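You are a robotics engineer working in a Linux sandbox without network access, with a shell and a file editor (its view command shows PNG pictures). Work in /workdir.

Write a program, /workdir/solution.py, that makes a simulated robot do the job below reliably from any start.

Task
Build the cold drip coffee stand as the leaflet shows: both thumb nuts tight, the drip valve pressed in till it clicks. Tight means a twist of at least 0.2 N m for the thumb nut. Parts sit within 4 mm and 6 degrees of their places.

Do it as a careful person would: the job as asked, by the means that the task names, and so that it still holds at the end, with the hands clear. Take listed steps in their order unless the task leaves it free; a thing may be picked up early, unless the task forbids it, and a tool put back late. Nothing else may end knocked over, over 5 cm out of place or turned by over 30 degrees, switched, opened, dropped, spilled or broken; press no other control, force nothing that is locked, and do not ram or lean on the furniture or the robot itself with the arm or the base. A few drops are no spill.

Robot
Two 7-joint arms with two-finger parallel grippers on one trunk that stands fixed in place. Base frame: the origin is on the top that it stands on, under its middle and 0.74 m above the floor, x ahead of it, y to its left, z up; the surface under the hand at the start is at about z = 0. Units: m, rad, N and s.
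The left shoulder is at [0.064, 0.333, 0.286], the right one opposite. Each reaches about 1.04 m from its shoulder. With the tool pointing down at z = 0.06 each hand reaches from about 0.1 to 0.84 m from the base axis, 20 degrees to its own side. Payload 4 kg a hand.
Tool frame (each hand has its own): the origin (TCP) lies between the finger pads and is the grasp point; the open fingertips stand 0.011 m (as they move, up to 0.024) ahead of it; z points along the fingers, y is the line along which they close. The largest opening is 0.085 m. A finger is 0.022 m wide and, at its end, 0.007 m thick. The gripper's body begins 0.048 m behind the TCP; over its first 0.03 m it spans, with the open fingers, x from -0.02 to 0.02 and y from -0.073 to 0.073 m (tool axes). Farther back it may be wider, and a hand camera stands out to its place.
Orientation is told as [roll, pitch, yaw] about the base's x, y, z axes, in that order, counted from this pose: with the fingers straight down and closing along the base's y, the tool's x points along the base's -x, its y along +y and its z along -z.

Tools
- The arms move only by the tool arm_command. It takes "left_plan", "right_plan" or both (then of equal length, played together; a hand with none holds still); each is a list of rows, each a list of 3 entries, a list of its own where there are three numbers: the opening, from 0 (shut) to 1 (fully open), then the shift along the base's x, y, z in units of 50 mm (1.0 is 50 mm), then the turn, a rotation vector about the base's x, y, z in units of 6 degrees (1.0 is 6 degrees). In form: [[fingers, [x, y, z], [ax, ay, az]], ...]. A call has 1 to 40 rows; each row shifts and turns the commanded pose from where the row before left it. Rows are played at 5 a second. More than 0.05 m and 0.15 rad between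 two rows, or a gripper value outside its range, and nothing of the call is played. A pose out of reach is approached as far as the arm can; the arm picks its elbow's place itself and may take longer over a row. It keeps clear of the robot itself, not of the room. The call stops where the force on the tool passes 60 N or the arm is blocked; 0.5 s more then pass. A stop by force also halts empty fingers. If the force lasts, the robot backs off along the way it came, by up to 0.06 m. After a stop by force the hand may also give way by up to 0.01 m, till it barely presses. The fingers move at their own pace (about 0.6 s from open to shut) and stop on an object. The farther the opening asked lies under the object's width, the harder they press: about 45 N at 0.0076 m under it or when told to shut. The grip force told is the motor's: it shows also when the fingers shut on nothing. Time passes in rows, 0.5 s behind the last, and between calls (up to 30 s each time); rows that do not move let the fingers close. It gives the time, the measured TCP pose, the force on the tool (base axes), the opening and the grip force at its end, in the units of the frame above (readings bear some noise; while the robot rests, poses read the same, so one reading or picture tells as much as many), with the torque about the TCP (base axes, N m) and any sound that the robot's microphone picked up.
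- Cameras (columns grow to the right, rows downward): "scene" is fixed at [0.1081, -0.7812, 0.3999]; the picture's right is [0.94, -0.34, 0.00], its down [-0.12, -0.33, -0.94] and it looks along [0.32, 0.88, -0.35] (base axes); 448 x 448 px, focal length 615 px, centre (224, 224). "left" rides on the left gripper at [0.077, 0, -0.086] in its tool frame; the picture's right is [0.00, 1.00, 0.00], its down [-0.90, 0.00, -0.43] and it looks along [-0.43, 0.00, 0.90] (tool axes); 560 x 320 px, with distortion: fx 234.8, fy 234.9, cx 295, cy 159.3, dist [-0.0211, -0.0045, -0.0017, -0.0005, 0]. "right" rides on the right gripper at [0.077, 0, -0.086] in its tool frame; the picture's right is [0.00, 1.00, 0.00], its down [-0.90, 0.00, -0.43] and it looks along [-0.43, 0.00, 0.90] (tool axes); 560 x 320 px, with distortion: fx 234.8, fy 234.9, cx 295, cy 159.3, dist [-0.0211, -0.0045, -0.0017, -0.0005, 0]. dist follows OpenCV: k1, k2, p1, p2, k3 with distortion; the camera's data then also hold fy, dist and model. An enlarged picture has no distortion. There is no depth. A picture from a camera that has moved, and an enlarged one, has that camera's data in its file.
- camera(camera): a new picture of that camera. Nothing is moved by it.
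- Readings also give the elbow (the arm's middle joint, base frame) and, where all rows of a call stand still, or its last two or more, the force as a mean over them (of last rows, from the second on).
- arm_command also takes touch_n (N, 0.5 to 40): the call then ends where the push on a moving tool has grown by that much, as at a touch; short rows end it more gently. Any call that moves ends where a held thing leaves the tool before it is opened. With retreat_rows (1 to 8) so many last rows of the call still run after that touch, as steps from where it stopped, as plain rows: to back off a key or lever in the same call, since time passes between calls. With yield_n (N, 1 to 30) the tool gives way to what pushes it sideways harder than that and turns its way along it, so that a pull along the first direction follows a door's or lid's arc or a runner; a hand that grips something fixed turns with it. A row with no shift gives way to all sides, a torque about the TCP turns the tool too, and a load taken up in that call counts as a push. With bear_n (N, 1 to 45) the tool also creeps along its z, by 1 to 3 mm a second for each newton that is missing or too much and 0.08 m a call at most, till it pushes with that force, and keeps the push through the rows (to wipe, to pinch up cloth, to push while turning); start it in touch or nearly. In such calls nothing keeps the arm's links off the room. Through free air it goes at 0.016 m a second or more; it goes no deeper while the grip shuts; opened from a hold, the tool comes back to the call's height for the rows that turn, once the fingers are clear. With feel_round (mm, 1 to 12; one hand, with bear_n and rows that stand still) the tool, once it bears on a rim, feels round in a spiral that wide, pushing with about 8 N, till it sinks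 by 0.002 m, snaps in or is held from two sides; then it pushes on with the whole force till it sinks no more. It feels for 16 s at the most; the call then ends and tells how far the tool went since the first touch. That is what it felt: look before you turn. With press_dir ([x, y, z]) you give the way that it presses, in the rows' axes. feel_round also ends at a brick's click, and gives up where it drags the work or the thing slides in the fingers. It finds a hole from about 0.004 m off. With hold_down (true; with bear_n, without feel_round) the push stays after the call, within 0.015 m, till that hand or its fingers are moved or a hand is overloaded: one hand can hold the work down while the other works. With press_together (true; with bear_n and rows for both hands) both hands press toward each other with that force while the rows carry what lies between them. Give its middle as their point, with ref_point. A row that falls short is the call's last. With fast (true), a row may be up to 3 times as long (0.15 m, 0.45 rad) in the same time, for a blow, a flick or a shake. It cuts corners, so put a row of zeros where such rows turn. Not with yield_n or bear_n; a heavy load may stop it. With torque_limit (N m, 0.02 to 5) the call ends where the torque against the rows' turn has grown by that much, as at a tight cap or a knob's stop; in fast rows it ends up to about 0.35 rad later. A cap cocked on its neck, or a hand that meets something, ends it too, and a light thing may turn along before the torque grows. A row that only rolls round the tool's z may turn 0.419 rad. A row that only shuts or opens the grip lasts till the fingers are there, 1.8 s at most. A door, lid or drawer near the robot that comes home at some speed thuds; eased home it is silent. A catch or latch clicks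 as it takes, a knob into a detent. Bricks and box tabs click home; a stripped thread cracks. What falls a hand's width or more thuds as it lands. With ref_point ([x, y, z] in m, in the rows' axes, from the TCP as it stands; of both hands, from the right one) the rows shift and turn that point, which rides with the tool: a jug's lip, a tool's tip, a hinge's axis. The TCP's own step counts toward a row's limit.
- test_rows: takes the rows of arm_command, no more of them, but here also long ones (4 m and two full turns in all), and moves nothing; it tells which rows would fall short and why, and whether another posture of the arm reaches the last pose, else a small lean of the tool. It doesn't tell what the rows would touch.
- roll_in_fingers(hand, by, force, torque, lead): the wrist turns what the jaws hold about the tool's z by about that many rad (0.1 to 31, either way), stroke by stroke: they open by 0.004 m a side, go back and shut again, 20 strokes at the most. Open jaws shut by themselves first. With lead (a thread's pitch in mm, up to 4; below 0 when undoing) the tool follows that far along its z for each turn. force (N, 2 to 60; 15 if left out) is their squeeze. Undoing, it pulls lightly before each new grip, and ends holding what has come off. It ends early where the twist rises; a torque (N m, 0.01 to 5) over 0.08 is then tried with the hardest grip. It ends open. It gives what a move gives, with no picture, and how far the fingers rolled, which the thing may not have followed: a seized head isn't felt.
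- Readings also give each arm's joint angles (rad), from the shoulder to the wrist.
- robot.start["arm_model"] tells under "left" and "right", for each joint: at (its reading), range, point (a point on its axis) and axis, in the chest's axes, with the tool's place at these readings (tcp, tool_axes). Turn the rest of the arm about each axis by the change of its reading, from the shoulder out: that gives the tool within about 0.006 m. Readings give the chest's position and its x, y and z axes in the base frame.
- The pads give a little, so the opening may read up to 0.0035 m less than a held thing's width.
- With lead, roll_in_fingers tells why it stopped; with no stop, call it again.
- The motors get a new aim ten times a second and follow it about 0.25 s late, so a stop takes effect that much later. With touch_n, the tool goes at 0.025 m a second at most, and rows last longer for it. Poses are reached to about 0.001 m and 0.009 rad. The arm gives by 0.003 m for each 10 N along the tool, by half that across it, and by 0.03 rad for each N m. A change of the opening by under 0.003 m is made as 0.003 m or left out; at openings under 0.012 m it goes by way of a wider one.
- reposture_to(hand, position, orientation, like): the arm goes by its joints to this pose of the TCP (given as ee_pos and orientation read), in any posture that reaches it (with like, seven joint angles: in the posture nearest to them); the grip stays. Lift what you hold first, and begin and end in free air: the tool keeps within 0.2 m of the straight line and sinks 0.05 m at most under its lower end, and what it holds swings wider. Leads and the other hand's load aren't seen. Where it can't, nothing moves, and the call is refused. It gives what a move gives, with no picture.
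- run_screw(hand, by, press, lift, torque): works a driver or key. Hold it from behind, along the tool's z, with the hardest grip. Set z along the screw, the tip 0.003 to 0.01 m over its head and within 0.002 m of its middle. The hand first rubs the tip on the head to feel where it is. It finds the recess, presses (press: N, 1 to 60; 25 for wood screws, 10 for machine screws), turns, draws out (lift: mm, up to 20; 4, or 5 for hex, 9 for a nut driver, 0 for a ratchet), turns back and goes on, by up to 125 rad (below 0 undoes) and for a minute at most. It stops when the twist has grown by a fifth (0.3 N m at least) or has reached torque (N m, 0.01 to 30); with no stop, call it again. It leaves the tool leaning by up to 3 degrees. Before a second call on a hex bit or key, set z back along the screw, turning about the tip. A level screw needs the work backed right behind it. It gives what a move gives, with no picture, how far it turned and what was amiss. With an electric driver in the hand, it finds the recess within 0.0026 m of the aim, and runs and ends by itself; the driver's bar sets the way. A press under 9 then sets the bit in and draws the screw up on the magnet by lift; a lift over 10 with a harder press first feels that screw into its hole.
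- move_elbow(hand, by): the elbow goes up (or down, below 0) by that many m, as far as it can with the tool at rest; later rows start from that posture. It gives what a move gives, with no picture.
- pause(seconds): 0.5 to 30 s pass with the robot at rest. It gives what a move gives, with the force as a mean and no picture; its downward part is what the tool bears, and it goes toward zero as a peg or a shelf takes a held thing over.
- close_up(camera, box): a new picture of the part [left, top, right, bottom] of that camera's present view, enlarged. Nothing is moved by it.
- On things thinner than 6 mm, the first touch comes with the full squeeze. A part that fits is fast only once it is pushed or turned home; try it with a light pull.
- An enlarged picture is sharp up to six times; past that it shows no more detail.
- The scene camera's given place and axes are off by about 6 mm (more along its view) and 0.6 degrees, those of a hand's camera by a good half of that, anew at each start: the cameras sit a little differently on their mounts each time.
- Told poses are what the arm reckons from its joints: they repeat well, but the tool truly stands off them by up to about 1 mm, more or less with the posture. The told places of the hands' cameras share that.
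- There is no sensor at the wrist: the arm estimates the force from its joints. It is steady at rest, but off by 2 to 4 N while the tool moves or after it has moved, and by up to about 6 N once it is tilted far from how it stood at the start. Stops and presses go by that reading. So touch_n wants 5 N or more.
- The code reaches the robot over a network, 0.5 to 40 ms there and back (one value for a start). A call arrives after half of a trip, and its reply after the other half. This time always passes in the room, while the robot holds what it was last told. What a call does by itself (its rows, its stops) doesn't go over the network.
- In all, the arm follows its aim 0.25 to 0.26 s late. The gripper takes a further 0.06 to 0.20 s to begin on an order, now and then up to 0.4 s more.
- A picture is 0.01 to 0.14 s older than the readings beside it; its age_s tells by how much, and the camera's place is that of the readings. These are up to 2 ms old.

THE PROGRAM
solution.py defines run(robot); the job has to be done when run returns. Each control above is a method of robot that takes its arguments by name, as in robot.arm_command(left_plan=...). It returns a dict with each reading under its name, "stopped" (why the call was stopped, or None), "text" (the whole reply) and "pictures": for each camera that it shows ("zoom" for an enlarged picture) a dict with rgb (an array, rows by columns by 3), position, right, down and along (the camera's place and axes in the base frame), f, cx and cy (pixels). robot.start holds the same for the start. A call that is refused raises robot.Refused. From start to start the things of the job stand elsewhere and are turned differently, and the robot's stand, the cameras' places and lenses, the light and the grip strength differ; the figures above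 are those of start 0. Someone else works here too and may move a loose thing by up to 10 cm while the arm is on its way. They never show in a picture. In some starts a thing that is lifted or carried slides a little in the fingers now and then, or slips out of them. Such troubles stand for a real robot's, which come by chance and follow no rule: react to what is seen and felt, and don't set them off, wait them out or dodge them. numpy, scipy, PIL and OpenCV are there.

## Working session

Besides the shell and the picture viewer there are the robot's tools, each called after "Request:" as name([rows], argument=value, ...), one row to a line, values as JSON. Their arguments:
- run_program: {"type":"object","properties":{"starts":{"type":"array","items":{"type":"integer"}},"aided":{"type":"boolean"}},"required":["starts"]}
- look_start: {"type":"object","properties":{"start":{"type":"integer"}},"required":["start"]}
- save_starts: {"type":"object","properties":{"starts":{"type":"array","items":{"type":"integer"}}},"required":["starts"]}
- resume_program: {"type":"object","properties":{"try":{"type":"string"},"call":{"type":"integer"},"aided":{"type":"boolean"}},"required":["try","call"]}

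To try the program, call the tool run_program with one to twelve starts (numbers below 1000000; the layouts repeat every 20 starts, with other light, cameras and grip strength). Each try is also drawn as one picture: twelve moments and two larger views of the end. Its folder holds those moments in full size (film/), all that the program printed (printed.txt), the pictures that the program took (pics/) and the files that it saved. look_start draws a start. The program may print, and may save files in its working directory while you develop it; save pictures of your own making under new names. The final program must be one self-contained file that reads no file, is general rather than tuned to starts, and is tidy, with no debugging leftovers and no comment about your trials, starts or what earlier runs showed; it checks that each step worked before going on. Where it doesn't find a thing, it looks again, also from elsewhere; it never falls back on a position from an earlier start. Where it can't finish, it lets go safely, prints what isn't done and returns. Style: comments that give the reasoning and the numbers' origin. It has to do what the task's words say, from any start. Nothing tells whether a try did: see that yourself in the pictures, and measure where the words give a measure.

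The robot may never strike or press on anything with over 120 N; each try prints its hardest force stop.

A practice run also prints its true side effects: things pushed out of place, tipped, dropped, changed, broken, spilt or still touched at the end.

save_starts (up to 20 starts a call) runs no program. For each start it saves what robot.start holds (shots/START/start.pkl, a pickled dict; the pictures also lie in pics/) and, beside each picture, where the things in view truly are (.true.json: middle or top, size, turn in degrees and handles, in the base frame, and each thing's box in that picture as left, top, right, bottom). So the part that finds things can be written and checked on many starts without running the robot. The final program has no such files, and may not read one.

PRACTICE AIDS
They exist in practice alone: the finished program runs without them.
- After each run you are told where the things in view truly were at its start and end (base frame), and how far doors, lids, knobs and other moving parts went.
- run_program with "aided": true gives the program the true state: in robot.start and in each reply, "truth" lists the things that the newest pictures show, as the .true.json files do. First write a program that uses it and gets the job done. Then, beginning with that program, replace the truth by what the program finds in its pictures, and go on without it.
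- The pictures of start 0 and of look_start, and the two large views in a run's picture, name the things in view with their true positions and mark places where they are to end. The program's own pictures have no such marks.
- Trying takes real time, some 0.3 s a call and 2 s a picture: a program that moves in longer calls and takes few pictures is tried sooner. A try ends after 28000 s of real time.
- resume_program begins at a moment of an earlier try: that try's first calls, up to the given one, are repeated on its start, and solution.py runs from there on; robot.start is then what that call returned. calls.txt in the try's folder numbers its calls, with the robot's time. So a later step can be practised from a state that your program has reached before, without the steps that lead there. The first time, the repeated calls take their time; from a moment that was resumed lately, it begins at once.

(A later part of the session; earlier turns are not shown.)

```bash
cd /workdir && cat src/0_head.txt src/a_geometry.py src/b_parts.py src/d_motion.py
```

```text
"""Builds the cold drip coffee stand in the leaflet's order.

The hand cameras are calibrated on the base and then find every part by its colour and its edges.
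Each part is taken with the hand and hold that leave most room, measured again in the fingers, lined
up with its place in a close picture and lowered until it bears. With the hand empty, two more
pictures must show it in its place. The thumb nuts are run down to a torque, and the valve is
pressed until the microphone hears it click. After any trouble the hand withdraws, the table is
looked over for what has fallen or been moved, and the step begins anew.
"""

import collections
import contextlib
import dataclasses
import functools
import itertools

import cv2
import numpy as np
from scipy import ndimage
from scipy.spatial.transform import Rotation

MM = 1e-3
DEG = np.pi / 180
UP = np.array([0.0, 0.0, 1.0])
HANDS = ("left", "right")


class Trouble(Exception):
    """A step did not work; the text says what was seen or felt."""


class NoWay(Trouble):
    """An arm cannot get to a pose."""


class Slip(Trouble):
    """The fingers have lost their hold on a part."""


# ----------------------------------------------------------------------------
# Frames (4 x 4 matrices) and solids
# ----------------------------------------------------------------------------

def frame(pos=(0, 0, 0), rot=np.eye(3)):
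    T = np.eye(4)
    T[:3, :3], T[:3, 3] = rot, pos
    return T


def rot_y(a):
    c, s = np.cos(a), np.sin(a)
    return np.array([[c, 0, s], [0, 1, 0], [-s, 0, c]])


def rot_z(a):
    c, s = np.cos(a), np.sin(a)
    return np.array([[c, -s, 0], [s, c, 0], [0, 0, 1]])


def rot_of(vector):
    return Rotation.from_rotvec(vector).as_matrix()


def turn_between(A, B):
    """Rotation vector, in base axes, that takes the axes of A to those of B."""
    return Rotation.from_matrix(B[:3, :3] @ A[:3, :3].T).as_rotvec()


def inverse(T):
    return frame(-T[:3, :3].T @ T[:3, 3], T[:3, :3].T)


def apply(T, points):
    return np.asarray(points) @ T[:3, :3].T + T[:3, 3]


def shifted(T, by):
    return frame(T[:3, 3] + by, T[:3, :3])


def standing(x, y, z=0.0, yaw=0.0):
    return frame((x, y, z), rot_z(yaw))


def yaw_of(T):
    return np.arctan2(T[1, 0], T[0, 0])


def lean_of(T):
    return np.arccos(np.clip(T[2, 2], -1, 1))


def is_upright(T):
    return lean_of(T) < 4 * DEG


def is_lying(T):
    return abs(T[2, 2]) < 0.7


def with_height(xy, z):
    return np.concatenate([xy, np.full((*xy.shape[:-1], 1), z)], axis=-1)


def unit(v):
    return v / np.maximum(np.linalg.norm(v, axis=-1, keepdims=True), 1e-12)


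class Solid:
    """A box, or with a radius a cylinder, round the z axis; it may be bored along that axis."""

    def __init__(self, pose, half, radius=0.0, bore=0.0):
        self.pose, self.half, self.radius, self.bore = pose, np.array(half, float), radius, bore
        reach = np.abs(pose[:3, :3]) @ (self.half + [radius, radius, 0])
        self.low, self.high = pose[:3, 3] - reach, pose[:3, 3] + reach
        self.size = np.sqrt(self.half @ self.half + radius ** 2)

    def moved(self, T):
        return Solid(T @ self.pose, self.half, self.radius, self.bore)

    def filled(self):
        return Solid(self.pose, self.half, self.radius)

    def distance(self, points):
        p = (points - self.pose[:3, 3]) @ self.pose[:3, :3]
        d = np.abs(p) - self.half
        side = (np.hypot(np.maximum(d[..., 0], 0), np.maximum(d[..., 1], 0))
                + np.minimum(np.maximum(d[..., 0], d[..., 1]), 0) - self.radius)
        if self.bore:
            side = np.maximum(side, self.bore - np.hypot(p[..., 0], p[..., 1]))
        return (np.hypot(np.maximum(side, 0), np.maximum(d[..., 2], 0))
                + np.minimum(np.maximum(side, d[..., 2]), 0))

    def hides(self, eye, points, grow=0.0):
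        """Which of the points lie behind this solid, made larger by `grow`, as seen from the eye."""
        o = (eye - self.pose[:3, 3]) @ self.pose[:3, :3]
        d = (points - eye) @ self.pose[:3, :3] + 1e-12

        def within(r):
            a, b = (d[:, :2] ** 2).sum(1), d[:, :2] @ o[:2]
            root = np.sqrt(np.maximum(b * b - a * (o[:2] @ o[:2] - r * r), 0))
            return (-b - root) / a, (-b + root) / a

        half = self.half + self.radius * np.array([1, 1, 0]) + grow
        ends = np.sort([(-half - o) / d, (half - o) / d], axis=0)
        enters, leaves = np.maximum(ends[0].max(1), 0), np.minimum(ends[1].min(1), 1)
        if self.radius:
            first, last = within(self.radius + grow)
            enters, leaves = np.maximum(enters, first), np.minimum(leaves, last)
        hidden = leaves > enters
        if self.bore > max(grow, 0):
            first, last = within(self.bore - grow)
            hidden &= (first > enters) | (last < leaves)
        return hidden

    def skin(self, step=7 * MM):
        """Points on the surface, closer together than a rod is thick."""
        def span(h):
            return np.linspace(-h, h, int(2 * h / step) + 2)

        hx, hy, hz = self.half
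        if self.radius:
            a = np.linspace(0, 2 * np.pi, int(2 * np.pi * self.radius / step) + 5)
            ring = self.radius * np.c_[np.cos(a), np.sin(a)]
            points = [(*p, z) for p in ring for z in span(hz)]
            points += [(*(k * p), z) for p in ring[::2] for k in (0.3, 0.65) for z in (-hz, hz)]
        else:
            grid = np.array(list(itertools.product(span(hx), span(hy), span(hz))))
            points = grid[np.isclose(np.abs(grid), self.half).any(1)]
        return apply(self.pose, points)


def box(x0, x1, y0, y1, z0, z1, bore=0):
    """Box between these bounds, in mm."""
    low, high = np.array([x0, y0, z0]) * MM, np.array([x1, y1, z1]) * MM
    return Solid(frame((low + high) / 2), np.abs(high - low) / 2, bore=bore * MM)


def cylinder(r, z0, z1, x=0, y=0, bore=0):
    """Cylinder along z, in mm."""
    middle = np.array([x, y, (z0 + z1) / 2]) * MM
    return Solid(frame(middle), (0, 0, abs(z1 - z0) / 2 * MM), r * MM, bore * MM)


def bar(a, b, half_x=0, half_y=0, radius=0):
    """Bar from a to b, in mm; half_x lies as near the x axis as it can."""
    a, b = np.array(a) * MM, np.array(b) * MM
    z = unit(b - a)
    y = unit(np.cross(z, [1, 1e-6, 0]))
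    pose = frame((a + b) / 2, np.c_[np.cross(y, z), y, z])
    return Solid(pose, (half_x * MM, half_y * MM, np.linalg.norm(b - a) / 2), radius * MM)


TABLE = box(20, 740, -720, 760, -30, 0)      # as far as things may stand on it
NOWHERE = frame(-UP)                        # the pose of a thing that has fallen, until it is found


def gap_between(points, solids, most=0.03):
    """Least distance from the points to the solids; more than `most` is of no interest."""
    low, high = points.min(0) - most, points.max(0) + most
    for solid in solids:
        if (solid.low < high).all() and (solid.high > low).all():
            near = points[((points > solid.low - most) & (points < solid.high + most)).all(1)]
            if len(near):
                most = min(most, solid.distance(near).min())
            if most <= 0:
                break
    return most


# ----------------------------------------------------------------------------
# The hand and the arm
# ----------------------------------------------------------------------------

FULL_OPEN = 0.085
FINGERS_DOWN = np.diag([-1.0, 1.0, -1.0])       # tool axes at orientation 0, 0, 0


def tool_pose(pos, heading, tilt=0.0):
    """The camera looks toward `heading`; a tilt swings the fingers that way too."""
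    return frame(pos, rot_z(heading) @ rot_y(-tilt) @ FINGERS_DOWN)


def fingertip(width):
    """How far the tips stand ahead of the TCP. They swing on links of 57 mm."""
    return min(0.024, np.sqrt(0.05715 ** 2 - (width / 2 - 0.0049) ** 2) - 0.032)


def finger_solids(width):
    w, tip = width / 2 / MM, fingertip(width) / MM
    solids = []
    for s in (1, -1):
        solids += [box(-11, 11, s * w, s * (w + 7.5), tip - 38, tip),
                   box(-9, 9, s * (w + 7), s * (w + 13), tip - 42, tip - 7)]
    return solids


def hand_solids(width):
    """The hand behind its fingers, in the tool frame, as measured in side views of it."""
    w, tip = width / 2 / MM, fingertip(width) / MM
    solids = [box(-20, 20, -22, 22, -62, -48), box(-20, 20, -42, 42, -98, -62),
              cylinder(38, -215, -98),
              bar((76, 0, -89), (87, 0, -113), 13, 13),        # camera
              bar((38, 0, -122), (73, 0, -108), 5, 6),         # its stalk
              box(37, 77, -46, 46, -168, -135),                # sensor head on the wrist
              box(-53, -30, -15, 15, -124, -83)]               # plug housing
    for s in (1, -1):
        knuckle, heel = (0, s * (w + 8), tip - 43), (0, s * (w + 25), tip - 48)
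        top = (0, s * (56 + 0.2 * w), -66 - 0.55 * w)
        solids += [bar((0, s * 13, -68), knuckle, 19, 6), bar(knuckle, heel, 14, 7),
                   bar(heel, top, 14, 8), bar(top, (0, s * 30, -80), 14, 8)]
    return solids


class Chain:
    """An arm as a ball shoulder, an elbow and a ball wrist (true to about 1 cm).

    Angles are counted about +z, +y, +z, +y, +z, +y, +z of the arm stretched upward.
    """

    def __init__(self, start, hand):
        model = start["arm_model"][hand]
        T, points, signs = np.eye(4), [], []
        for i, (point, axis, at) in enumerate(zip(model["point"], model["axis"], model["at"])):
            point, axis = apply(T, point), T[:3, :3] @ axis
            points.append(point)
            signs.append(np.sign(axis[1 if i % 2 else 2]))
            back = rot_of(-at * unit(axis))
            T = frame(point - back @ point, back) @ T
        heights = [points[1][2], points[3][2], points[5][2], apply(T, model["tcp"])[2]]
        self.upper, self.fore, self.hand = np.diff(heights)
        self.shoulder = np.array([*points[0][:2], heights[0]]) + start["chest position"]
        self.signs = np.array(signs)
        self.low, self.high = np.array(model["range"]).T

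    def forward(self, a):
        """Tool pose and elbow for these angles."""
        R = rot_z(a[0]) @ rot_y(a[1]) @ rot_z(a[2])
        elbow = self.shoulder + self.upper * R[:, 2]
        R = R @ rot_y(a[3])
        wrist = elbow + self.fore * R[:, 2]
        R = R @ rot_z(a[4]) @ rot_y(a[5]) @ rot_z(a[6] + np.pi)
        return frame(wrist + self.hand * R[:, 2], R), elbow

    def angles(self, T):
        """Angles with the elbow up; a wrist out of reach is drawn in or pushed out level."""
        d = T[:3, 3] - self.hand * T[:3, 2] - self.shoulder
        span = np.clip(np.linalg.norm(d), 0.2, 0.73)
        out = np.sqrt(max(span ** 2 - d[2] ** 2, 1e-4))
        u, f = self.upper, self.fore
        bend = np.arccos((span ** 2 - u * u - f * f) / (2 * u * f))
        lean = np.arctan2(out, d[2]) - np.arctan2(f * np.sin(bend), u + f * np.cos(bend))
        swing = np.arctan2(d[1], d[0])
        M = (rot_z(swing) @ rot_y(lean + bend)).T @ T[:3, :3] @ rot_z(np.pi)
        return np.array([swing, lean, 0, bend, np.arctan2(M[1, 2], M[0, 2]),
                         np.arccos(np.clip(M[2, 2], -1, 1)), np.arctan2(M[2, 1], -M[2, 0])])

    def limits(self):
        """The joints' ranges, kept off the stretched elbow and the flipped wrist."""
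        low, high = self.low.copy(), self.high.copy()
        low[[0, 3, 4, 5]] = -2.5, 0.35, -2.2, 0.15
        high[[0, 4]] = 2.5, 2.2
        return low, high

    def slack(self, a):
        low, high = self.limits()
        return min((a - low).min(), (high - a).min())


# ----------------------------------------------------------------------------
# The kit. Sizes are in mm, measured in enlarged pictures; z = 0 is a part's underside.
# ----------------------------------------------------------------------------

def ring(r, z, x=0):
    """An edge: rows of point and direction."""
    a = np.linspace(0, 2 * np.pi, int(np.clip(3 * r, 16, 64)), endpoint=False)
    c, s, o = np.cos(a), np.sin(a), np.zeros_like(a)
    return np.c_[(x + r * c) * MM, r * s * MM, o + z * MM, -s, c, o]


def line(a, b, step=3.0):
    a, b = np.array(a, float), np.array(b, float)
    count = int(np.clip(np.linalg.norm(b - a) / step, 3, 40))
    points = np.linspace(a, b, 2 * count + 1)[1::2] * MM
    return np.c_[points, np.tile(unit(b - a), (count, 1))]


def rectangle(x, y, z, corner=3):
    """Four edges, without the rounded corners."""
    return ([line((corner - x, s * y, z), (x - corner, s * y, z)) for s in (1, -1)]
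            + [line((s * x, corner - y, z), (s * x, y - corner, z)) for s in (1, -1)])


def outline(*profile):
    """The walls through these pairs of radius and height."""
    return [(*a, *b, 0) for a, b in zip(profile, profile[1:])]


# Colours against the table's, as ranges of log ratios: lightness, redness, yellowness.
BEIGE = (-0.6, 0.4), (-0.04, 0.04), (-0.05, 0.08)
WOOD = (-1.4, 0.0), (0.12, 0.32), (-0.14, 0.17)
BRASS = (-1.0, 0.5), (-0.22, -0.02), (0.22, 0.8)
ORANGE = (-1.2, -0.3), (-0.03, 0.28), (0.26, 0.75)
BLUE = (-1.0, 0.0), (-0.28, -0.06), (-0.5, -0.16)
BLACK = (-3.0, -0.6), (-0.05, 0.09), (-0.28, 0.06)
WHITE = (-0.15, 0.7), (-0.01, 0.06), (-0.2, -0.09)
STEEL = (-0.5, 0.6), (-0.01, 0.07), (-0.25, -0.1)
GLASS = (-0.45, 0.03), (-0.09, -0.04), (-0.14, 0.02)


class Kind:
    """A shape: solids to keep clear of, and sharp edges and round walls to find in pictures.

    A wall is (radius, z, radius, z, x of its axis); what shows of it is its outline.
    `slices` are the heights at which its cross-section is sought by its colour, `rest` is how
    high it stands over the table as the kit is laid out, and `pitches` are the angles at which
    it can come to rest by itself: 0 is upright, 90 on its side and 180 upside down.
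    A thing of glass has `through`: edges that show only to an eye within 20 degrees of its axis.
    """

    def __init__(self, name, solids, edges, walls, colour, slices, rest=0, pitches=(0,), is_round=True, through=()):
        self.name, self.solids, self.edges, self.walls = name, solids, edges, walls
        self.colour, self.slices, self.rest = colour, np.array(slices) * MM, rest * MM
        self.round, self.through, self.clear = is_round, through, bool(through)
        self.height = max(s.high[2] for s in solids)
        self.skin = np.vstack([s.skin() for s in solids])
        self.reach = np.linalg.norm(self.skin - UP * self.height / 2, axis=1).max()
        self.postures = [self.posture(rot_y(pitch * DEG)) for pitch in pitches]

    def posture(self, R):
        """The pose in which it rests on z = 0 when so turned, with its middle over the origin."""
        return frame(-R[:, 2] * [1, 1, 0] * self.height / 2 - UP * (self.skin @ R[2]).min(), R)

    def contour(self, eye):
        """All edges as they would show from this eye (in the shape's own frame)."""
        edges = list(self.edges)
        if unit(eye - UP * self.height / 2)[2] > np.cos(20 * DEG):
            edges += self.through
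        for r0, z0, r1, z1, x in self.walls:
< truncated lines 380-435 >
...r(2, 2, 33.5), cylinder(5.9, 33.5, 44), cylinder(5, 44, 45)],
              [ring(22.6, 1.2), ring(21, 2), ring(5.9, 33.5), ring(5, 45)],
              [(2, 3, 2, 33, 0), (5.9, 33.5, 5.9, 44, 0)], STEEL, [1], pitches=(0, 111.8))
NUT = Kind("thumb nut", [cylinder(8, 0, 5), cylinder(13.5, 5, 14, bore=4)],
           [ring(4.4, 0), ring(8, 0), ring(13.45, 5), ring(13.45, 14), ring(4.4, 14)],
           [(8, 0, 8, 5, 0), (13.45, 5, 13.45, 14, 0)], BRASS, [11], pitches=(0, 90, 180))
VALVE = Kind("drip valve", [cylinder(4, 0, 108), cylinder(11, 108, 122)],
             [ring(3.9, 1), ring(10.9, 108.2), ring(10.9, 121.6)], [(4, 10, 4, 108, 0), (10.9, 108.2, 10.9, 121.6, 0)],
             BRASS, [45, 80, 115], rest=5, pitches=(86.3,))
# What sleeves, shelves and valve rest on as the kit is laid out; these stay where they are.
PEG_BOARD = [box(-100, 100, -26, 26, 0, 10)] + [cylinder(4.2, 10, 30, x) for x in (-75, -25, 25, 75)]
RACK = [box(-74, 74, 39, 51, 0, 12), box(-74, 74, -51, -39, 0, 12), box(-6, 6, -39, 39, 0, 5)]
BLOCK = Kind("valve's block", [box(-30, 30, -30, 30, 0, 30, bore=5)], [*rectangle(29.5, 29.5, 30), *rectangle(30, 30, 0)],
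             [], BEIGE, [], is_round=False)
# The leaflet is an A3 board that leans back (toward +y) against a stay.
LEAFLET = Kind("leaflet", [bar((0, 3, 0), (0, 143, 262), 210, 3), box(-210, 210, 0, 193, 0, 2)],
               [line((-210, 0, 2), (210, 0, 2))]
               + [line((x, 0, 2), (x, 140, 264)) for x in (210, -210)], [], WHITE, [1], is_round=False)


class Thing:
    def __init__(self, kind, pose):
        self.kind, self.pose = kind, pose

    def solids(self):
        return [s.moved(self.pose) for s in self.kind.solids]

    def skin(self):
        return apply(self.pose, self.kind.skin)

    def middle(self):
        return apply(self.pose, UP * self.kind.height / 2)

    def ways(self, shift, rise=0.0):
        """Twists about its middle that move it by `shift` over the table, and by `rise` off it."""
        none, (x, y, z) = np.zeros(3), self.pose[:3, :3].T
        lying = is_lying(self.pose)
        twists = [np.r_[shift, 0, 0, none], np.r_[0, shift, 0, none], np.r_[UP * rise, none]]
        if lying or not self.kind.round:
            twists.append(np.r_[none, UP * shift / self.kind.reach])
        for axis in [unit(np.cross(UP, z))] if lying else [x, y]:
            twists.append(np.r_[none, axis * 2 * rise / self.kind.reach])
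        return np.array([twist for twist in twists if twist.any()])


def solids_of(things):
    return [s for thing in things for s in thing.solids()]


# ----------------------------------------------------------------------------
# Moving an arm
# ----------------------------------------------------------------------------

# What is fixed, from pictures of the room and with some centimetres to spare: the post that stands
# between the arms, the wall to the left and, from the table's far edge, the wall ahead with its shelf.
POST = [cylinder(50, 0, 75), box(-125, 80, -35, 35, 60, 135), bar((0, 0, 100), (-400, 0, 1000), radius=28)]
POST_GUARD = bar((-65, 0, 250), (-400, 0, 1000), radius=88)     # the robot itself keeps about this far off it
SIDE_WALL = box(-300, 1000, 770, 900, 0, 1200)
FAR_WALL = [box(-10, 150, -1000, 1000, 0, 1200), box(-170, 0, -1000, 250, 555, 780),
            box(-85, 0, -1000, 250, 450, 560)]
NEAREST_EDGE = 0.70     # a table that holds the kit with the leaflet behind it is at least this deep
ROW_SHIFT, ROW_TURN = 0.045, 0.135      # a tenth under what one row may do
LINK_RADIUS = 0.055


def steps_between(A, B, shift, turn):
    """Poses on the straight way from A (left out) to B."""
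    d, w = B[:3, 3] - A[:3, 3], turn_between(A, B)
    n = int(max(1, np.ceil(np.linalg.norm(d) / shift), np.ceil(np.linalg.norm(w) / turn)))
    return [frame(A[:3, 3] + d * k / n, rot_of(w * k / n) @ A[:3, :3]) for k in range(1, n + 1)]


class Outline:
    """Points on the hand, and on what it carries, to test poses with."""

    _skins = {}

    def __init__(self, width, load=None):
        key = round(width, 3)
        if key not in self._skins:
            self._skins[key] = [np.vstack([s.skin() for s in solids(key)])
                                for solids in (hand_solids, finger_solids)]
        self.body, self.fingers = self._skins[key]
        self.points = np.vstack(self._skins[key] + ([] if load is None else [load]))


class Arm:
    def __init__(self, robot, name):
        self.robot, self.name = robot, name
        self.chain = Chain(robot.start, name)
        self.side = 1 if name == "left" else -1
        self.home = tool_pose((0.37, self.side * 0.62, 0.40), -self.side * 90 * DEG)     # out of the other's way
        self.other, self.room, self.sounds = None, [], []
        self.load, self.hold = None, None       # the part in the fingers, and how it is held
        self.read(robot.start)
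        self.aim = self.pose            # rows count from the commanded pose
        self.opening = self.width
        self.camera = Camera(self, robot.start["pictures"][name])

    def read(self, reply):
        def get(key):
            return np.array(reply[f"{self.name}_{key}"], float)

        turn = Rotation.from_euler("xyz", get("orientation")).as_matrix()
        pose = frame(get("ee_pos"), turn @ FINGERS_DOWN)
        if self.load:
            self.load.pose = pose @ inverse(self.pose) @ self.load.pose
        self.pose = pose
        self.width = float(get("gripper_width"))
        self.force, self.torque = get("wrist_force"), get("ft_torque")
        if reply.get("heard"):
            self.sounds.append(str(reply["heard"]))
        self.elbow = get("elbow")
        self.angles = get("joint angles") * self.chain.signs
        return reply

    def solids(self):
        """This arm as it stands, for the other arm to keep clear of."""
        wrist = self.pose[:3, 3] - self.chain.hand * self.pose[:3, 2]
        joints = np.array([self.chain.shoulder, self.elbow, wrist]) / MM
        links = [bar(a, b, radius=60) for a, b in zip(joints, joints[1:])]
        return links + [self.foot(), cylinder(100, -370, 25).moved(self.pose)]

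    def hand_screens(self, T):
        hand = finger_solids(self.width) + [s for s in hand_solids(self.width) if s.high[2] > -0.07]
        return [s.moved(T) for s in hand]

    def screens(self):
        """What of the robot can stand between this hand's camera and the table."""
        return self.hand_screens(self.pose) + self.solids()[:3] + self.other.solids() + POST

    def foot(self):
        x, y, z = self.chain.shoulder / MM
        return cylinder(52, 0, z + 50, x, y)

    def link_gap(self, T, solids, most):
        """Clearance of the arm's links, at this pose of the tool, from the solids."""
        elbow = self.chain.forward(self.chain.angles(T))[1]
        wrist = T[:3, 3] - self.chain.hand * T[:3, 2]
        axis = unit(np.cross(T[:3, 2], elbow - wrist))      # the wrist's housing bulges along its axis
        links = np.vstack([np.linspace(wrist + 0.08 * T[:3, 2], wrist, 4), np.linspace(wrist, elbow, 10),
                           np.linspace(elbow, self.chain.shoulder, 12)[:-3],
                           wrist + 0.02 * axis, wrist - 0.02 * axis])
        return gap_between(links, solids, most + LINK_RADIUS) - LINK_RADIUS

    def gap(self, T, outline, solids, most=0.03):
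        """Clearance of hand and arm at this pose from the solids, the room and the robot."""
        solids = solids + self.room + self.other.solids()
        most = min(most, apply(T, outline.body)[:, 2].min())
        most = gap_between(apply(T, outline.points), solids + [self.foot()], most)
        return self.link_gap(T, solids, most) if most > 0 else most

    def slack(self, T):
        """How far the nearest joint is from its end at this pose; below 0 it is out of reach."""
        a = self.chain.angles(T)
        if np.linalg.norm(self.chain.forward(a)[0][:3, 3] - T[:3, 3]) > 1e-4:
            return -1.0
        return self.chain.slack(a)

    def play(self, poses, opening=None, still=0, **options):
        """Sends the poses as rows, and `still` rows of rest after them."""
        if opening is not None:
            self.opening = float(np.clip(opening, 0, FULL_OPEN))
        grip = min(1.0, self.opening / FULL_OPEN)
        poses = list(poses)
        poses += [poses[-1] if poses else self.aim] * still
        for first in range(0, len(poses), 40):
            rows = []
            for T in poses[first:first + 40]:
                rows.append([grip, ((T[:3, 3] - self.aim[:3, 3]) / 0.05).tolist(),
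                             (turn_between(self.aim, T) / (6 * DEG)).tolist()])
                self.aim = T
            reply = self.read(self.robot.arm_command(**{self.name + "_plan": rows}, **options))
            # Poses are reached to 1 mm and 0.009 rad. After a stop, or well short of a pose
            # out of reach, the next rows count from where the tool is.
            cut_short = reply["stopped"] or ("out of reach" in reply["text"] and self.off(self.aim, 4 * MM, 0.03))
            if cut_short:
                note("short", (self.aim[:3, 3] - self.pose[:3, 3]) / MM, reply["stopped"])
                self.aim = self.pose
            self.check_load(reply)
            if cut_short:
                break
        return reply

    def check_load(self, reply):
        """The opening reads up to 3.5 mm under a held thing's width; less than that is a slip."""
        if self.load and (self.width < self.hold.width - 4.5 * MM or "left the tool" in str(reply["stopped"])):
            self.lose_load()

    def lose_load(self):
        part, self.load = self.load, None
        part.pose = NOWHERE
        raise Slip(f"the {part.kind.name} has slipped in the fingers")

    def straighten(self):
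        """The arm lets its elbow drift sideways. This puts it back on top, where the planning has it."""
        planned = self.chain.angles(self.aim)
        orientation = Rotation.from_matrix(self.aim[:3, :3] @ FINGERS_DOWN).as_euler("xyz")
        note("posture", self.name, self.angles, planned[[1, 6]], (self.elbow - self.chain.forward(planned)[1]) / MM)
        with contextlib.suppress(self.robot.Refused):
            # With the upper arm about upright, the elbow's height does not settle the joints.
            if abs(self.angles[2]) > 0.25 and abs(planned[1]) > 0.25 and planned[1] * self.angles[1] > 0:
                self.check_load(self.read(self.robot.move_elbow(hand=self.name, by=0.3)))
                note("   elbow", self.angles, (self.elbow - self.chain.forward(planned)[1]) / MM, (self.pose[:3, 3] - self.aim[:3, 3]) / MM)
        with contextlib.suppress(self.robot.Refused):
            if abs(self.angles[2]) > 0.35:
                self.check_load(self.read(self.robot.reposture_to(
                    hand=self.name, position=self.aim[:3, 3].tolist(), orientation=orientation.tolist(),
                    like=(planned * self.chain.signs).tolist())))
                note("   repost", self.angles, (self.elbow - self.chain.forward(planned)[1]) / MM, (self.pose[:3, 3] - self.aim[:3, 3]) / MM)
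        self.aim = self.pose

    def off(self, T, shift, turn):
        return (np.linalg.norm(T[:3, 3] - self.pose[:3, 3]) > shift
                or np.linalg.norm(turn_between(self.pose, T)) > turn)

    def line(self, T, opening=None, speed=0.15, still=0, **options):
        """Straight to T at this speed (m/s; rows are played at 5 a second)."""
        poses = steps_between(self.aim, T, min(speed / 5, ROW_SHIFT), ROW_TURN)
        return self.play(poses, opening, still, **options)

    def settle(self, T):
        """Through free air to a pose close by, making up for what the arm falls short."""
        for _ in range(3):
            self.aim = self.pose
            self.line(T, speed=0.05, still=2)
            note("settle", (self.pose[:3, 3] - T[:3, 3]) / MM, turn_between(T, self.pose) / DEG)
            if not self.off(T, 0.3 * MM, 0.2 * DEG):
                return

    def grip(self, opening):
        return self.play([], opening, still=2)

    def rise(self, T, height, inward):
        """Joint angles on the way up from T and in toward the shoulder, giving way where a joint would end."""
        low, high = self.chain.limits()
        low[:6], high[:6], low[6], high[6] = low[:6] + 0.08, high[:6] - 0.08, -9, 9
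        first = self.chain.angles(T)
        low, high = np.minimum(low, first), np.maximum(high, first)
        shift = UP * (height - T[2, 3]) + inward * unit((self.chain.shoulder - T[:3, 3]) * [1, 1, 0])
        way = np.array([self.chain.angles(shifted(T, k * shift))
                        for k in np.linspace(0, 1, int(np.ceil(np.linalg.norm(shift) / 0.02)) + 1)])
        return np.clip(np.unwrap(way, axis=0), low, high)

    def route(self, start, goal, outline, solids, deck, spare=0.02):
        """A clear way to the goal: up, across above the deck's height, and down; the lowest that will do."""
        ends = start, goal
        aloft = solids + [box(0, 800, -800, 800, -100, deck / MM - 20)]

        def clear(way, near, need):
            return all(self.gap(self.chain.forward(a)[0], outline, near, need + MM) >= need for a in way)

        @functools.cache
        def leg(end, height, inward):
            way = self.rise(ends[end], height, inward)
            # Where the hand is close to something already, it must not come closer.
            need = min(self.gap(ends[end], outline, solids) - 2 * MM, spare / 2)
            return way if clear(way[1:], solids, max(need, -MM / 2) if end else need) else None

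        tops = [{(max(z, T[2, 3]), inward) for z in (0, *np.arange(0.22, 0.55, 0.06)) for inward in (0, 0.12)}
                for T in ends]
        for up, down in sorted(itertools.product(*tops), key=lambda pair: np.sum(pair)):
            out, back = leg(0, *up), leg(1, *down)
            if out is None or back is None:
                continue
            if start is self.aim:
                # The last joint cannot pass its ends: count it from where it really stands.
                out[:, 6] += 2 * np.pi * np.round((self.angles[6] - out[0, 6]) / (2 * np.pi))
            change = np.abs(back[-1] - out[-1]) @ [0.6, 0.7, 0, 0.6, 0.4, 0.4, 0.15]
            across = np.linspace(out[-1], back[-1], int(change / 0.015) + 3)[1:-1]
            if clear(across[::6], aloft, spare) and clear(across, aloft, spare):
                return [[self.chain.forward(a)[0] for a in way] for way in (out, across, back[::-1])]
        return None

    def follow(self, legs, opening=None):
        """Plays a route in rows as long as they may be, with the corners kept."""
        poses = [self.aim]
        for leg in legs:
            for k, T in enumerate(leg):
                if k + 1 == len(leg) or len(steps_between(poses[-1], leg[k + 1], ROW_SHIFT, ROW_TURN)) > 1:
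                    poses += steps_between(poses[-1], T, ROW_SHIFT, ROW_TURN)
        return self.play(poses[1:], opening, still=2)
```

```bash
cd /workdir && cat src/e_plan.py src/g_steps.py
```

```text
# ----------------------------------------------------------------------------
# Choosing how to hold a part
# ----------------------------------------------------------------------------

DECK = 0.14         # nothing that stands loose on the table is higher


@dataclasses.dataclass(eq=False)
class Hold:
    """The tool's pose in a part's frame, and the openings with which the fingers come, hold and leave.

    A hold that is not `final` only serves to move the part on the table.
    """

    grip: np.ndarray
    opening: float
    width: float
    release: float
    final: bool

    def tool(self, pose, spin):
        return pose @ frame(rot=rot_z(spin)) @ self.grip


def holds(width, height, depth, tilts, asides=(0,), spare=20, loose=10, final=True):
    """Holds at these tilts, in mm and degrees.

    The pads meet the part `width` apart, at `height` on its axis (or aside of that, toward where
    the hand leans), `depth` behind the fingertips. They come `spare` wider and leave `loose` wider.
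    """
    found = []
    for tilt, aside in itertools.product(tilts, asides):
        T = tool_pose((-aside * np.copysign(MM, tilt), 0, height * MM), 0, tilt * DEG)
        T = shifted(T, (depth * MM - fingertip(width * MM)) * T[:3, 2])
        found.append(Hold(T, (width + spare) * MM, width * MM, (width + loose) * MM, final))
    return found


def sleeve_holds(height, tilts):
    """On a lying sleeve, the fingertips' corners leave the pads only a few mm of depth."""
    return holds(19, height, 14, tilts) + [hold for depth, tilt in ((3, 60), (4.5, 72), (0.5, 45), (1.5, 60), (6, 90))
                                           for hold in holds(19, height, depth, (tilt, -tilt), final=False)]


def beaker_holds(height, depth):
    return (holds(55, height, depth, (0, 15, -15, 30, -30, 45, -45))
            + holds(55, height, 11, (60, -60, -70, 90, -90), final=False) + holds(55, 32, 11, (135, -135, 180), final=False))


# In the order of preference. A long sleeve is held aslant, so that the rod passes the palm; the tips
# stay above what a lid's flange or the valve's head comes to bear on. The steepest holds are for
# parts that lie on their side, and those past 90 degrees for parts that are upside down.
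HOLDS = {
    LONG: sleeve_holds(104, (45, 55, 38, -65, -75)),
    SHORT: sleeve_holds(69, (45, 35, 55, 20, -65)),
    JUG: (holds(58, 45, 9, (0, 20, -20, 35, -35, 50, -50), spare=16, loose=7)
          + holds(58, 45, 11, (-62, 90, -90), spare=16, loose=7, final=False)),
    SHELF: (holds(56, 6, 4.5, (0, 10, -10, 20, -20, 30, -30), (0, 20, -20), spare=14)
            + holds(56, 6, 4.5, (0,), (45, -45, 70, -70), spare=14, final=False)
            + holds(56, 6, 0.5, (20, -20), (0, 45, -45, 70, -70), spare=14, final=False)
            + holds(56, 6, -2.5, (35, -35), (0, 45, -45, 70, -70), spare=14, final=False)),
    CUP: beaker_holds(55, 10),
    FILTER: (holds(12, 40, 4, (0,), loose=3.5) + holds(12, 39, 6, (25, -25, 40, -40), final=False)
             + holds(12, 31.4, 1.5, (-70, -77), final=False) + holds(12, 31.4, 0, (-70, -63), final=False)
             + holds(12, 38, 3, (112, -112, 92, -92), final=False)),
    CUP_LID: (holds(55, 11.5, 3, (0, 15, -15, 28, -28)) + holds(55, 11.5, 1, (42, -42), final=False)
              + holds(55, 11, 6, (90, -90), final=False) + holds(55, 5.7, 0, (135, -135), (-7.8,), final=False)
              + holds(55, 11, 2, (180,), final=False)),
    NUT: (holds(27, 10, 6, (0,)) + holds(27, 10.5, 2.5, (20, -20, 30, -30, 40, -40), final=False)
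          + holds(27, 9.5, 6, (90, -90), final=False) + holds(27, 4.8, 0, (135, -135), (-4.4,), final=False)
          + holds(27, 9.5, 2.5, (180,), final=False)),
    TANK: beaker_holds(86, 11),
    VALVE: (holds(22, 115, 6, (20, -20)) + holds(22, 116.5, 5, (35, -35)) + holds(22, 115, 6, (0,))
            + holds(22, 117.5, 3, (50, -50)) + holds(22, 117.5, 4.5, (65, -65)) + holds(22, 117.5, 1.5, (50, -50))
            + holds(22, 112, 6, (86, -86), final=False)),
}
HOLDS[TANK_LID] = HOLDS[CUP_LID]
# Shut fingers with their lowest edge, which is 11 mm off their middle, 3 mm over the middle of the valve's head.
PRESSES = [hold for tilt in (15, -15, 30, -30, 45, -45)
           for hold in holds(0, 125 + 11 * abs(np.sin(tilt * DEG)), 0, (tilt,), (-11 * np.cos(tilt * DEG),), 0, 0)]


class Stance:
    """A pose of the tool at a part, the pose straight above from which it comes, and how roomy it is."""

    def __init__(self, pose, above, merit):
        self.pose, self.above, self.merit = pose, above, merit


def is_workable(T):
    """Whether the jaws close about level, with the fingers pointing downward."""
    return abs(T[2, 1]) < 0.3 and T[2, 2] < -0.2


def clearance(arm, T, outline, fingers, part, solids):
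    """Least gap of the hand from the solids. The fingers may be at the part, and just above what it stands on."""
    tips = apply(T, fingers)
    lowest = tips[:, 2].min()
    if lowest < 1 * MM:
        return 0.0
    beside = [s for s in solids if s.high[2] > lowest - 0.3 * MM
              and np.linalg.norm(s.pose[:2, 3] - part.pose[:2, 3]) > 3 * MM]
    gap = gap_between(tips, beside)
    gap = gap_between(apply(T, outline.body), solids, gap)
    # The hand is true to the part that it holds, so that 4 mm from it are as good as 12 from others.
    gap = min(gap, 3 * gap_between(apply(T, outline.body), part.solids()))
    return arm.link_gap(T, solids, arm.gap(T, outline, [], gap)) if gap > 0 else gap


def best_stance(arm, hold, part, solids, lift, opening, better_than):
    """The heading with most room, if the hand comes down on the part by `lift` or more. Merit 1 is ample."""
    outline = Outline(opening)
    fingers = np.vstack([outline.fingers, Outline(hold.width).fingers])
    loaded = Outline(hold.width, apply(inverse(hold.grip), part.kind.skin))
    options = []
    for spin in np.arange(0, 360, 10 if part.kind.round else 180) * DEG:
        T = hold.tool(part.pose, spin)
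        if not is_workable(T):
            continue
        rise = max(lift, DECK + 5 * MM - apply(T, outline.points)[:, 2].min())
        way = [shifted(T, UP * z) for z in np.linspace(0, rise, int(rise / 0.05) + 2)]
        slack = min(arm.slack(way[k]) for k in (0, len(way) // 2, -1))
        options.append((slack, way))
    best = None
    for slack, way in sorted(options, key=lambda option: -option[0]):
        merit = min(1.0, slack / 0.2)
        for T in way:
            if merit > better_than:
                merit = min(merit, clearance(arm, T, outline, fingers, part, solids) / (12 * MM))
        if merit > better_than and arm.route(arm.home, way[-1], loaded, solids, DECK):
            best, better_than = Stance(way[0], way[-1], merit), merit
    return best


def fingers_behind(part, direction, height):
    """Poses of the shut hand, with the tips at this height, that just clear the part before it is pushed."""
    outline = Outline(0)
    for tilt, heading, aside in itertools.product((0, 20, 40), range(0, 360, 30), (0, 4.5, -4.5, 9, -9)):
        T = tool_pose(part.middle() + aside * MM * np.cross(UP, direction),
                      np.arctan2(direction[1], direction[0]) + heading * DEG, tilt * DEG)
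        T = shifted(T, -fingertip(0) * T[:3, 2] - (part.kind.reach + 0.03) * direction)
        T = shifted(T, UP * (height - apply(T, outline.fingers)[:, 2].min()))
        for _ in range(8):
            gap = gap_between(apply(T, outline.fingers), part.solids())
            T = shifted(T, (gap - 4 * MM) * direction)
        if gap < 5 * MM:
            yield T


def push_stances(arm, T, shove, part, solids, better_than):
    """The stances at both ends of a push that begins at this pose, or None if it has not more merit."""
    outline = Outline(0)
    rise = UP * (DECK + 5 * MM - apply(T, outline.points)[:, 2].min())
    way = [(k * shove, 0) for k in np.linspace(0, 1, int(np.linalg.norm(shove) / 0.01) + 2)]
    way += [(end * shove, k * rise) for end in (0, 1) for k in (0.3, 0.6, 1)]
    merit = 1.0
    for along, up in way:
        pose, pushed = shifted(T, along + up), Thing(part.kind, shifted(part.pose, along))
        merit = min(merit, arm.slack(pose) / 0.2)
        if merit > better_than:
            merit = min(merit, clearance(arm, pose, outline, outline.fingers, pushed, solids) / (12 * MM))
        if merit <= better_than:
            return None
    if arm.route(arm.home, shifted(T, rise), outline, solids, DECK):
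        return [Stance(shifted(T, along), shifted(T, along + rise), merit) for along in (0, shove)]
    return None


# ----------------------------------------------------------------------------
# The leaflet's steps, and which hand does them how
# ----------------------------------------------------------------------------

class Step:
    """A part's place, in mm: `x` along the base and its underside at `z`.

    It goes into, or over, a rim of this radius that a part of the kind `into` has at the height
    `mouth`. It comes to bear `proud` above its place, if it is to be screwed or pressed home.
    """

    def __init__(self, kind, x, z, into, mouth, radius, proud=0):
        self.kind, self.into, self.mouth = kind, into, mouth * MM
        self.place, self.bears = frame((x * MM, 0, z * MM)), (z + proud) * MM
        self.rims = np.vstack([ring(radius, mouth - z, at)[:, :3] for at in (RODS if kind is SHELF else [0])])


LOWER = PLATE_TOP + 120 + 10        # the shelves' upper faces: sleeve and shelf on what is below
UPPER = LOWER + 85 + 10
CUP_TOP, TANK_TOP = LOWER - FOOT + 68, UPPER - FOOT + 101

STEPS = [*(Step(LONG, x, PLATE_TOP, BASE, ROD_TOP, 4) for x in RODS),
         Step(JUG, 0, RECESS_FLOOR, BASE, PLATE_TOP, 31),
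         Step(SHELF, 0, LOWER - 10, BASE, ROD_TOP, 4),
         Step(CUP, 0, LOWER - FOOT, SHELF, LOWER, 21.5),
         Step(FILTER, 0, LOWER - FOOT + FLOOR, CUP, CUP_TOP, 25),
         Step(CUP_LID, 0, CUP_TOP - 7, CUP, CUP_TOP, 25),
         *(Step(SHORT, x, LOWER, BASE, ROD_TOP, 4) for x in RODS),
         Step(SHELF, 0, UPPER - 10, BASE, ROD_TOP, 4),
         *(Step(NUT, x, UPPER, BASE, ROD_TOP, 4, proud=6.2) for x in RODS),
         Step(TANK, 0, UPPER - FOOT, SHELF, UPPER, 21.5),
         Step(TANK_LID, 0, TANK_TOP - 7, TANK, TANK_TOP, 25),
         Step(VALVE, 0, UPPER - FOOT + 4, TANK_LID, TANK_TOP + 8, 8, proud=1.4)]
AMPLE = 0.75            # a merit beyond which more room is not worth seeking
MIDDLE = (0.38, 0.03)   # where both arms reach best


class Move:
    """One hand taking one part from one stance to another; a final move ends on the stand."""

    def __init__(self, arm, hold, part, goal, pick, put, final):
        self.arm, self.hold, self.part, self.goal = arm, hold, part, goal
        self.pick, self.put, self.final = pick, put, final
        self.merit = min(pick.merit, put.merit)


class Planner(Bench):
    def __init__(self, robot):
        super().__init__(robot)
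        self.snags = collections.Counter()      # for each hand and hold: how often it has failed in this step
        self.pushes = []                        # the directions in which its part has been pushed

    def host(self, step):
        return [t for t in self.stand() if t.kind is step.into][-1]

    def goal(self, step):
        """Where the part is to bear. What it goes into has play of its own."""
        goal = self.base.pose @ step.place
        goal[2, 3] = step.bears
        if step.into is not BASE:
            goal[:2, 3] = self.host(step).pose[:2, 3]
        return goal

    @staticmethod
    @contextlib.contextmanager
    def parked(arm):
        """Lets the arm count as parked while the other's moves are planned."""
        kept = arm.pose, arm.elbow
        arm.pose, arm.elbow = arm.home, arm.chain.forward(arm.chain.angles(arm.home))[1]
        yield
        arm.pose, arm.elbow = kept

    def headroom(self, thing):
        """How far a thing has to rise to be free: over the top of the stand, or off its holder.

        The valve goes higher, or the hole in its block shows just where its tip is sought.
        """
        if self.base.solids()[0].distance(thing.middle() * [1, 1, 0]) < 1 * MM:
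            return self.top() + 0.025 - thing.skin()[:, 2].min()
        return 0.09 if thing.kind is VALVE else 0.04

    def hands_for(self, thing, hold):
        """The nearer hand first, but none that has failed twice with this hold."""
        return sorted((arm for arm in self.arms if self.snags[arm, hold] < 2),
                      key=lambda arm: -arm.side * (thing.pose[1, 3] - 0.03))

    def plan(self, parts, goals, final, least=0.1, without=()):
        """The roomiest way to bring one of the parts to one of the goals; the first with enough room will do."""
        kind, best = parts[0].kind, None
        carriers = [arm for arm in self.arms if arm.load in parts]
        for hold in [arm.hold for arm in carriers] or HOLDS[kind]:
            ends = [Thing(kind, goal) for goal in goals if (hold.final or not final)
                    and any(is_workable(hold.tool(goal, spin)) for spin in (0, np.pi))]
            for part in parts if ends else []:
                solids = self.solids(part, *without)
                for arm in carriers or self.hands_for(part, hold):
                    with self.parked(arm.other):
                        pick = (Stance(arm.aim, arm.aim, 1.0) if carriers
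                                else best_stance(arm, hold, part, solids, self.headroom(part), hold.opening, least))
                        for end in ends if pick else []:
                            put = best_stance(arm, hold, end, solids, self.headroom(end), hold.release, least)
                            if put:
                                best = Move(arm, hold, part, end.pose, pick, put, final)
                                least = best.merit
                                if least >= min(AMPLE, pick.merit):
                                    break
            if least >= AMPLE:
                break
        return best

    def plan_work(self, part, choices):
        """The roomiest way to bring a hand to one of these holds on a part that stays where it is."""
        best, least = None, 0.1
        for hold, arm in ((hold, arm) for hold in choices for arm in self.hands_for(part, hold)):
            with self.parked(arm.other):
                stance = least < AMPLE and best_stance(arm, hold, part, self.solids(part), 0.035, hold.opening, least)
            if stance:
                best, least = Move(arm, hold, part, part.pose, stance, stance, True), stance.merit
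        if not best:
            raise Trouble(f"no hand finds room at the {part.kind.name}")
        return best

    def free_spots(self, part, posture):
        """Poses at up to 8 spots on the table with room round them, those that both arms reach best first."""
        points = np.mgrid[0.2:0.6:0.02, -0.5:0.58:0.02, 0.005:0.006].reshape(3, -1).T
        room = np.min([np.minimum(s.filled().distance(points), s.filled().distance(points + UP * 0.06))
                       for s in self.solids(part) + self.room], axis=0)
        room -= np.linalg.norm(apply(posture, part.kind.skin)[:, :2], axis=1).max()
        merit = np.minimum(room, 0.06) - 0.15 * np.linalg.norm(points[:, :2] - MIDDLE, axis=1)
        merit[(room < 0.02) | (np.linalg.norm(points - part.middle() * [1, 1, 0], axis=1) < 0.05)] = -np.inf
        yaws = (0, 90, 180, 270) if is_lying(posture) else (0,) if part.kind.round else (0, 90, 45, 135)
        found = []
        while merit.max() > -np.inf and len(found) < 8 * len(yaws):
            point = points[merit.argmax()]
            merit[np.linalg.norm(points - point, axis=1) < 0.09] = -np.inf
            found += [standing(*point[:2], 0, yaw * DEG) @ posture for yaw in yaws]
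        return found

    def plan_aside(self, part):
        """A move to any free spot: upright if a hold allows it, else on its side, else upside down."""
        moves = (self.plan([part], self.free_spots(part, posture), False) for posture in part.kind.postures)
        return next(filter(None, moves), None)

    def plan_toward(self, parts, goals, final):
        """A move to one of the goals or, where that has little room, to a spot from which it has more."""
        best = self.plan(parts, goals, final)
        if best and best.merit >= 0.25:
            return best
        least = max(0.1, 1.5 * best.merit if best else 0)
        for part in parts:
            spots = self.free_spots(part, part.kind.postures[0 if final else 1])
            for spot in spots if self.plan([part], spots, False, least) else ():
                onward = self.plan([Thing(part.kind, spot)], goals, final, least, [part])
                move = onward and self.plan([part], [spot], False, least)
                if move:
                    best, least = move, min(move.merit, onward.merit)
                    if least >= 0.5:
                        return best
        return best

    def plan_righting(self, part):
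        """A move that stands a fallen part up, or lays it where that can be done, or at least elsewhere."""
        choices = [part.pose]
        if part.kind in (LONG, SHORT):      # a sleeve is the same from either end
            choices.append(part.pose @ frame(UP * part.kind.height, rot_y(np.pi)))
        spots = self.free_spots(part, part.kind.postures[0])
        for planner, part.pose in itertools.product((self.plan, self.plan_toward), choices):
            move = planner([part], spots, False)
            if move and (move.merit >= 0.25 or planner != self.plan):
                return move
        return self.plan_aside(part)

    def shoves(self, part):
        """For each direction the shift that gains a part most room, if it gains any; the best first."""
        skin, fixed = part.skin(), self.solids(part) + self.room + [arm.foot() for arm in self.arms]
        skin = skin[skin[:, 2] > skin[:, 2].min() + 2 * MM]     # what it rests on is not in its way
        found = []
        for angle in np.arange(0, 360, 5) * DEG:
            shifts = np.outer(np.arange(0, 0.3, 0.005), rot_z(angle)[:, 0])     # far enough to pass the leaflet
            room = np.array([gap_between(skin + shift, fixed, 0.035) for shift in shifts])
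            worth = (room - 0.03 * np.linalg.norm(shifts, axis=1)
                     - 0.08 * np.linalg.norm((part.middle() + shifts)[:, :2] - MIDDLE, axis=1))
            # It may scrape along what it touches, which the pictures have up to 3 mm inside it.
            worth[np.minimum.accumulate(room) < -3 * MM] = -1
            if worth.max() > worth[0] + 5 * MM:
                found.append((worth.max(), shifts[worth.argmax()]))
        return [shift for _, shift in sorted(found, key=lambda option: -option[0])]

    def plan_push(self, part):
        """A move in which shut fingers push a part out from where no hold has room."""
        solids, skin, best, least = self.solids(part), part.skin(), None, 0.15
        floor, top = skin[:, 2].min(), skin[:, 2].max()
        on_holder = part.kind.rest and is_upright(part.pose) and floor > 3 * MM
        if on_holder or floor > 0.035:      # from higher up than the base or a holder it would fall
            return None
        # The tips pass just over what it rests on, or over something low that it lies against.
        levels = sorted({floor} | {s.high[2] for s in solids if floor < s.high[2] < top - 6.5 * MM
                                   and gap_between(skin, [s]) < 0.02})
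        for shove in self.shoves(part):
            if any(unit(shove) @ tried > 0.9 for tried in self.pushes):
                continue
            for T in itertools.chain(*(fingers_behind(part, unit(shove), z + 2.5 * MM) for z in levels)):
                for arm in self.arms:
                    with self.parked(arm.other):
                        stances = push_stances(arm, T, shove, part, solids, least)
                    if stances:
                        best = Move(arm, Hold(inverse(part.pose) @ T, 0, 0, 0, False), part,
                                    shifted(part.pose, shove), *stances, False)
                        least = best.merit
            if least > 0.3:
                break
        return best

    def lead(self, step):
        """The move that does the step, or else one that brings its part nearer to that.

        A fallen part is first stood up, since only then is its pose known well enough to fit it.
        The valve cannot stand, but has a funnel to guide it.
        """
        held = [arm.load for arm in self.arms if arm.load]
        parts = held or [t for t in self.loose if t.kind is step.kind]
        ready = [t for t in parts if t.kind is step.kind and (held or is_upright(t.pose) or t.kind is VALVE)]
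        move = ready and self.plan_toward(ready, [self.goal(step)], True)
        if held:
            return move or self.plan_aside(held[0])
        return move or next(filter(None, (self.plan_righting(t) for t in parts if t not in ready)), None)

    def make_way(self, step):
        """A move that takes away a part which keeps the hands from doing the step."""
        places = np.array([self.goal(step)[:2, 3]] + [t.middle()[:2] for t in self.loose if t.kind is step.kind])
        distance = {t: np.linalg.norm(places - t.middle()[:2], axis=1).min() for t in self.loose if t.kind is not step.kind}
        near = sorted((t for t in distance if distance[t] < 0.2), key=distance.get)[:4]
        loose = self.loose
        for count in range(1, len(near) + 1):
            self.loose = [t for t in loose if t not in near[:count]]
            helps, self.loose = self.lead(step), loose
            if helps:
                return next(filter(None, map(self.plan_aside, near[count - 1::-1])), None)
        return None

    def next_move(self, step):
        """What is to be done next for this step. A part is pushed only if no hold has room, or a tight one has failed."""
        move, hands_free = self.lead(step), not any(arm.load for arm in self.arms)
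        if hands_free and not move:
            pushes = (self.plan_push(t) for t in self.loose if t.kind is step.kind and not self.plan_aside(t))
            move = self.make_way(step) or next(filter(None, pushes), None)
        elif hands_free and move.pick.merit < 0.3 and self.snags:
            move = self.plan_push(move.part) or move
        if not move:
            raise Trouble(f"no hand finds room to fit the {step.kind.name}")
        return move
```

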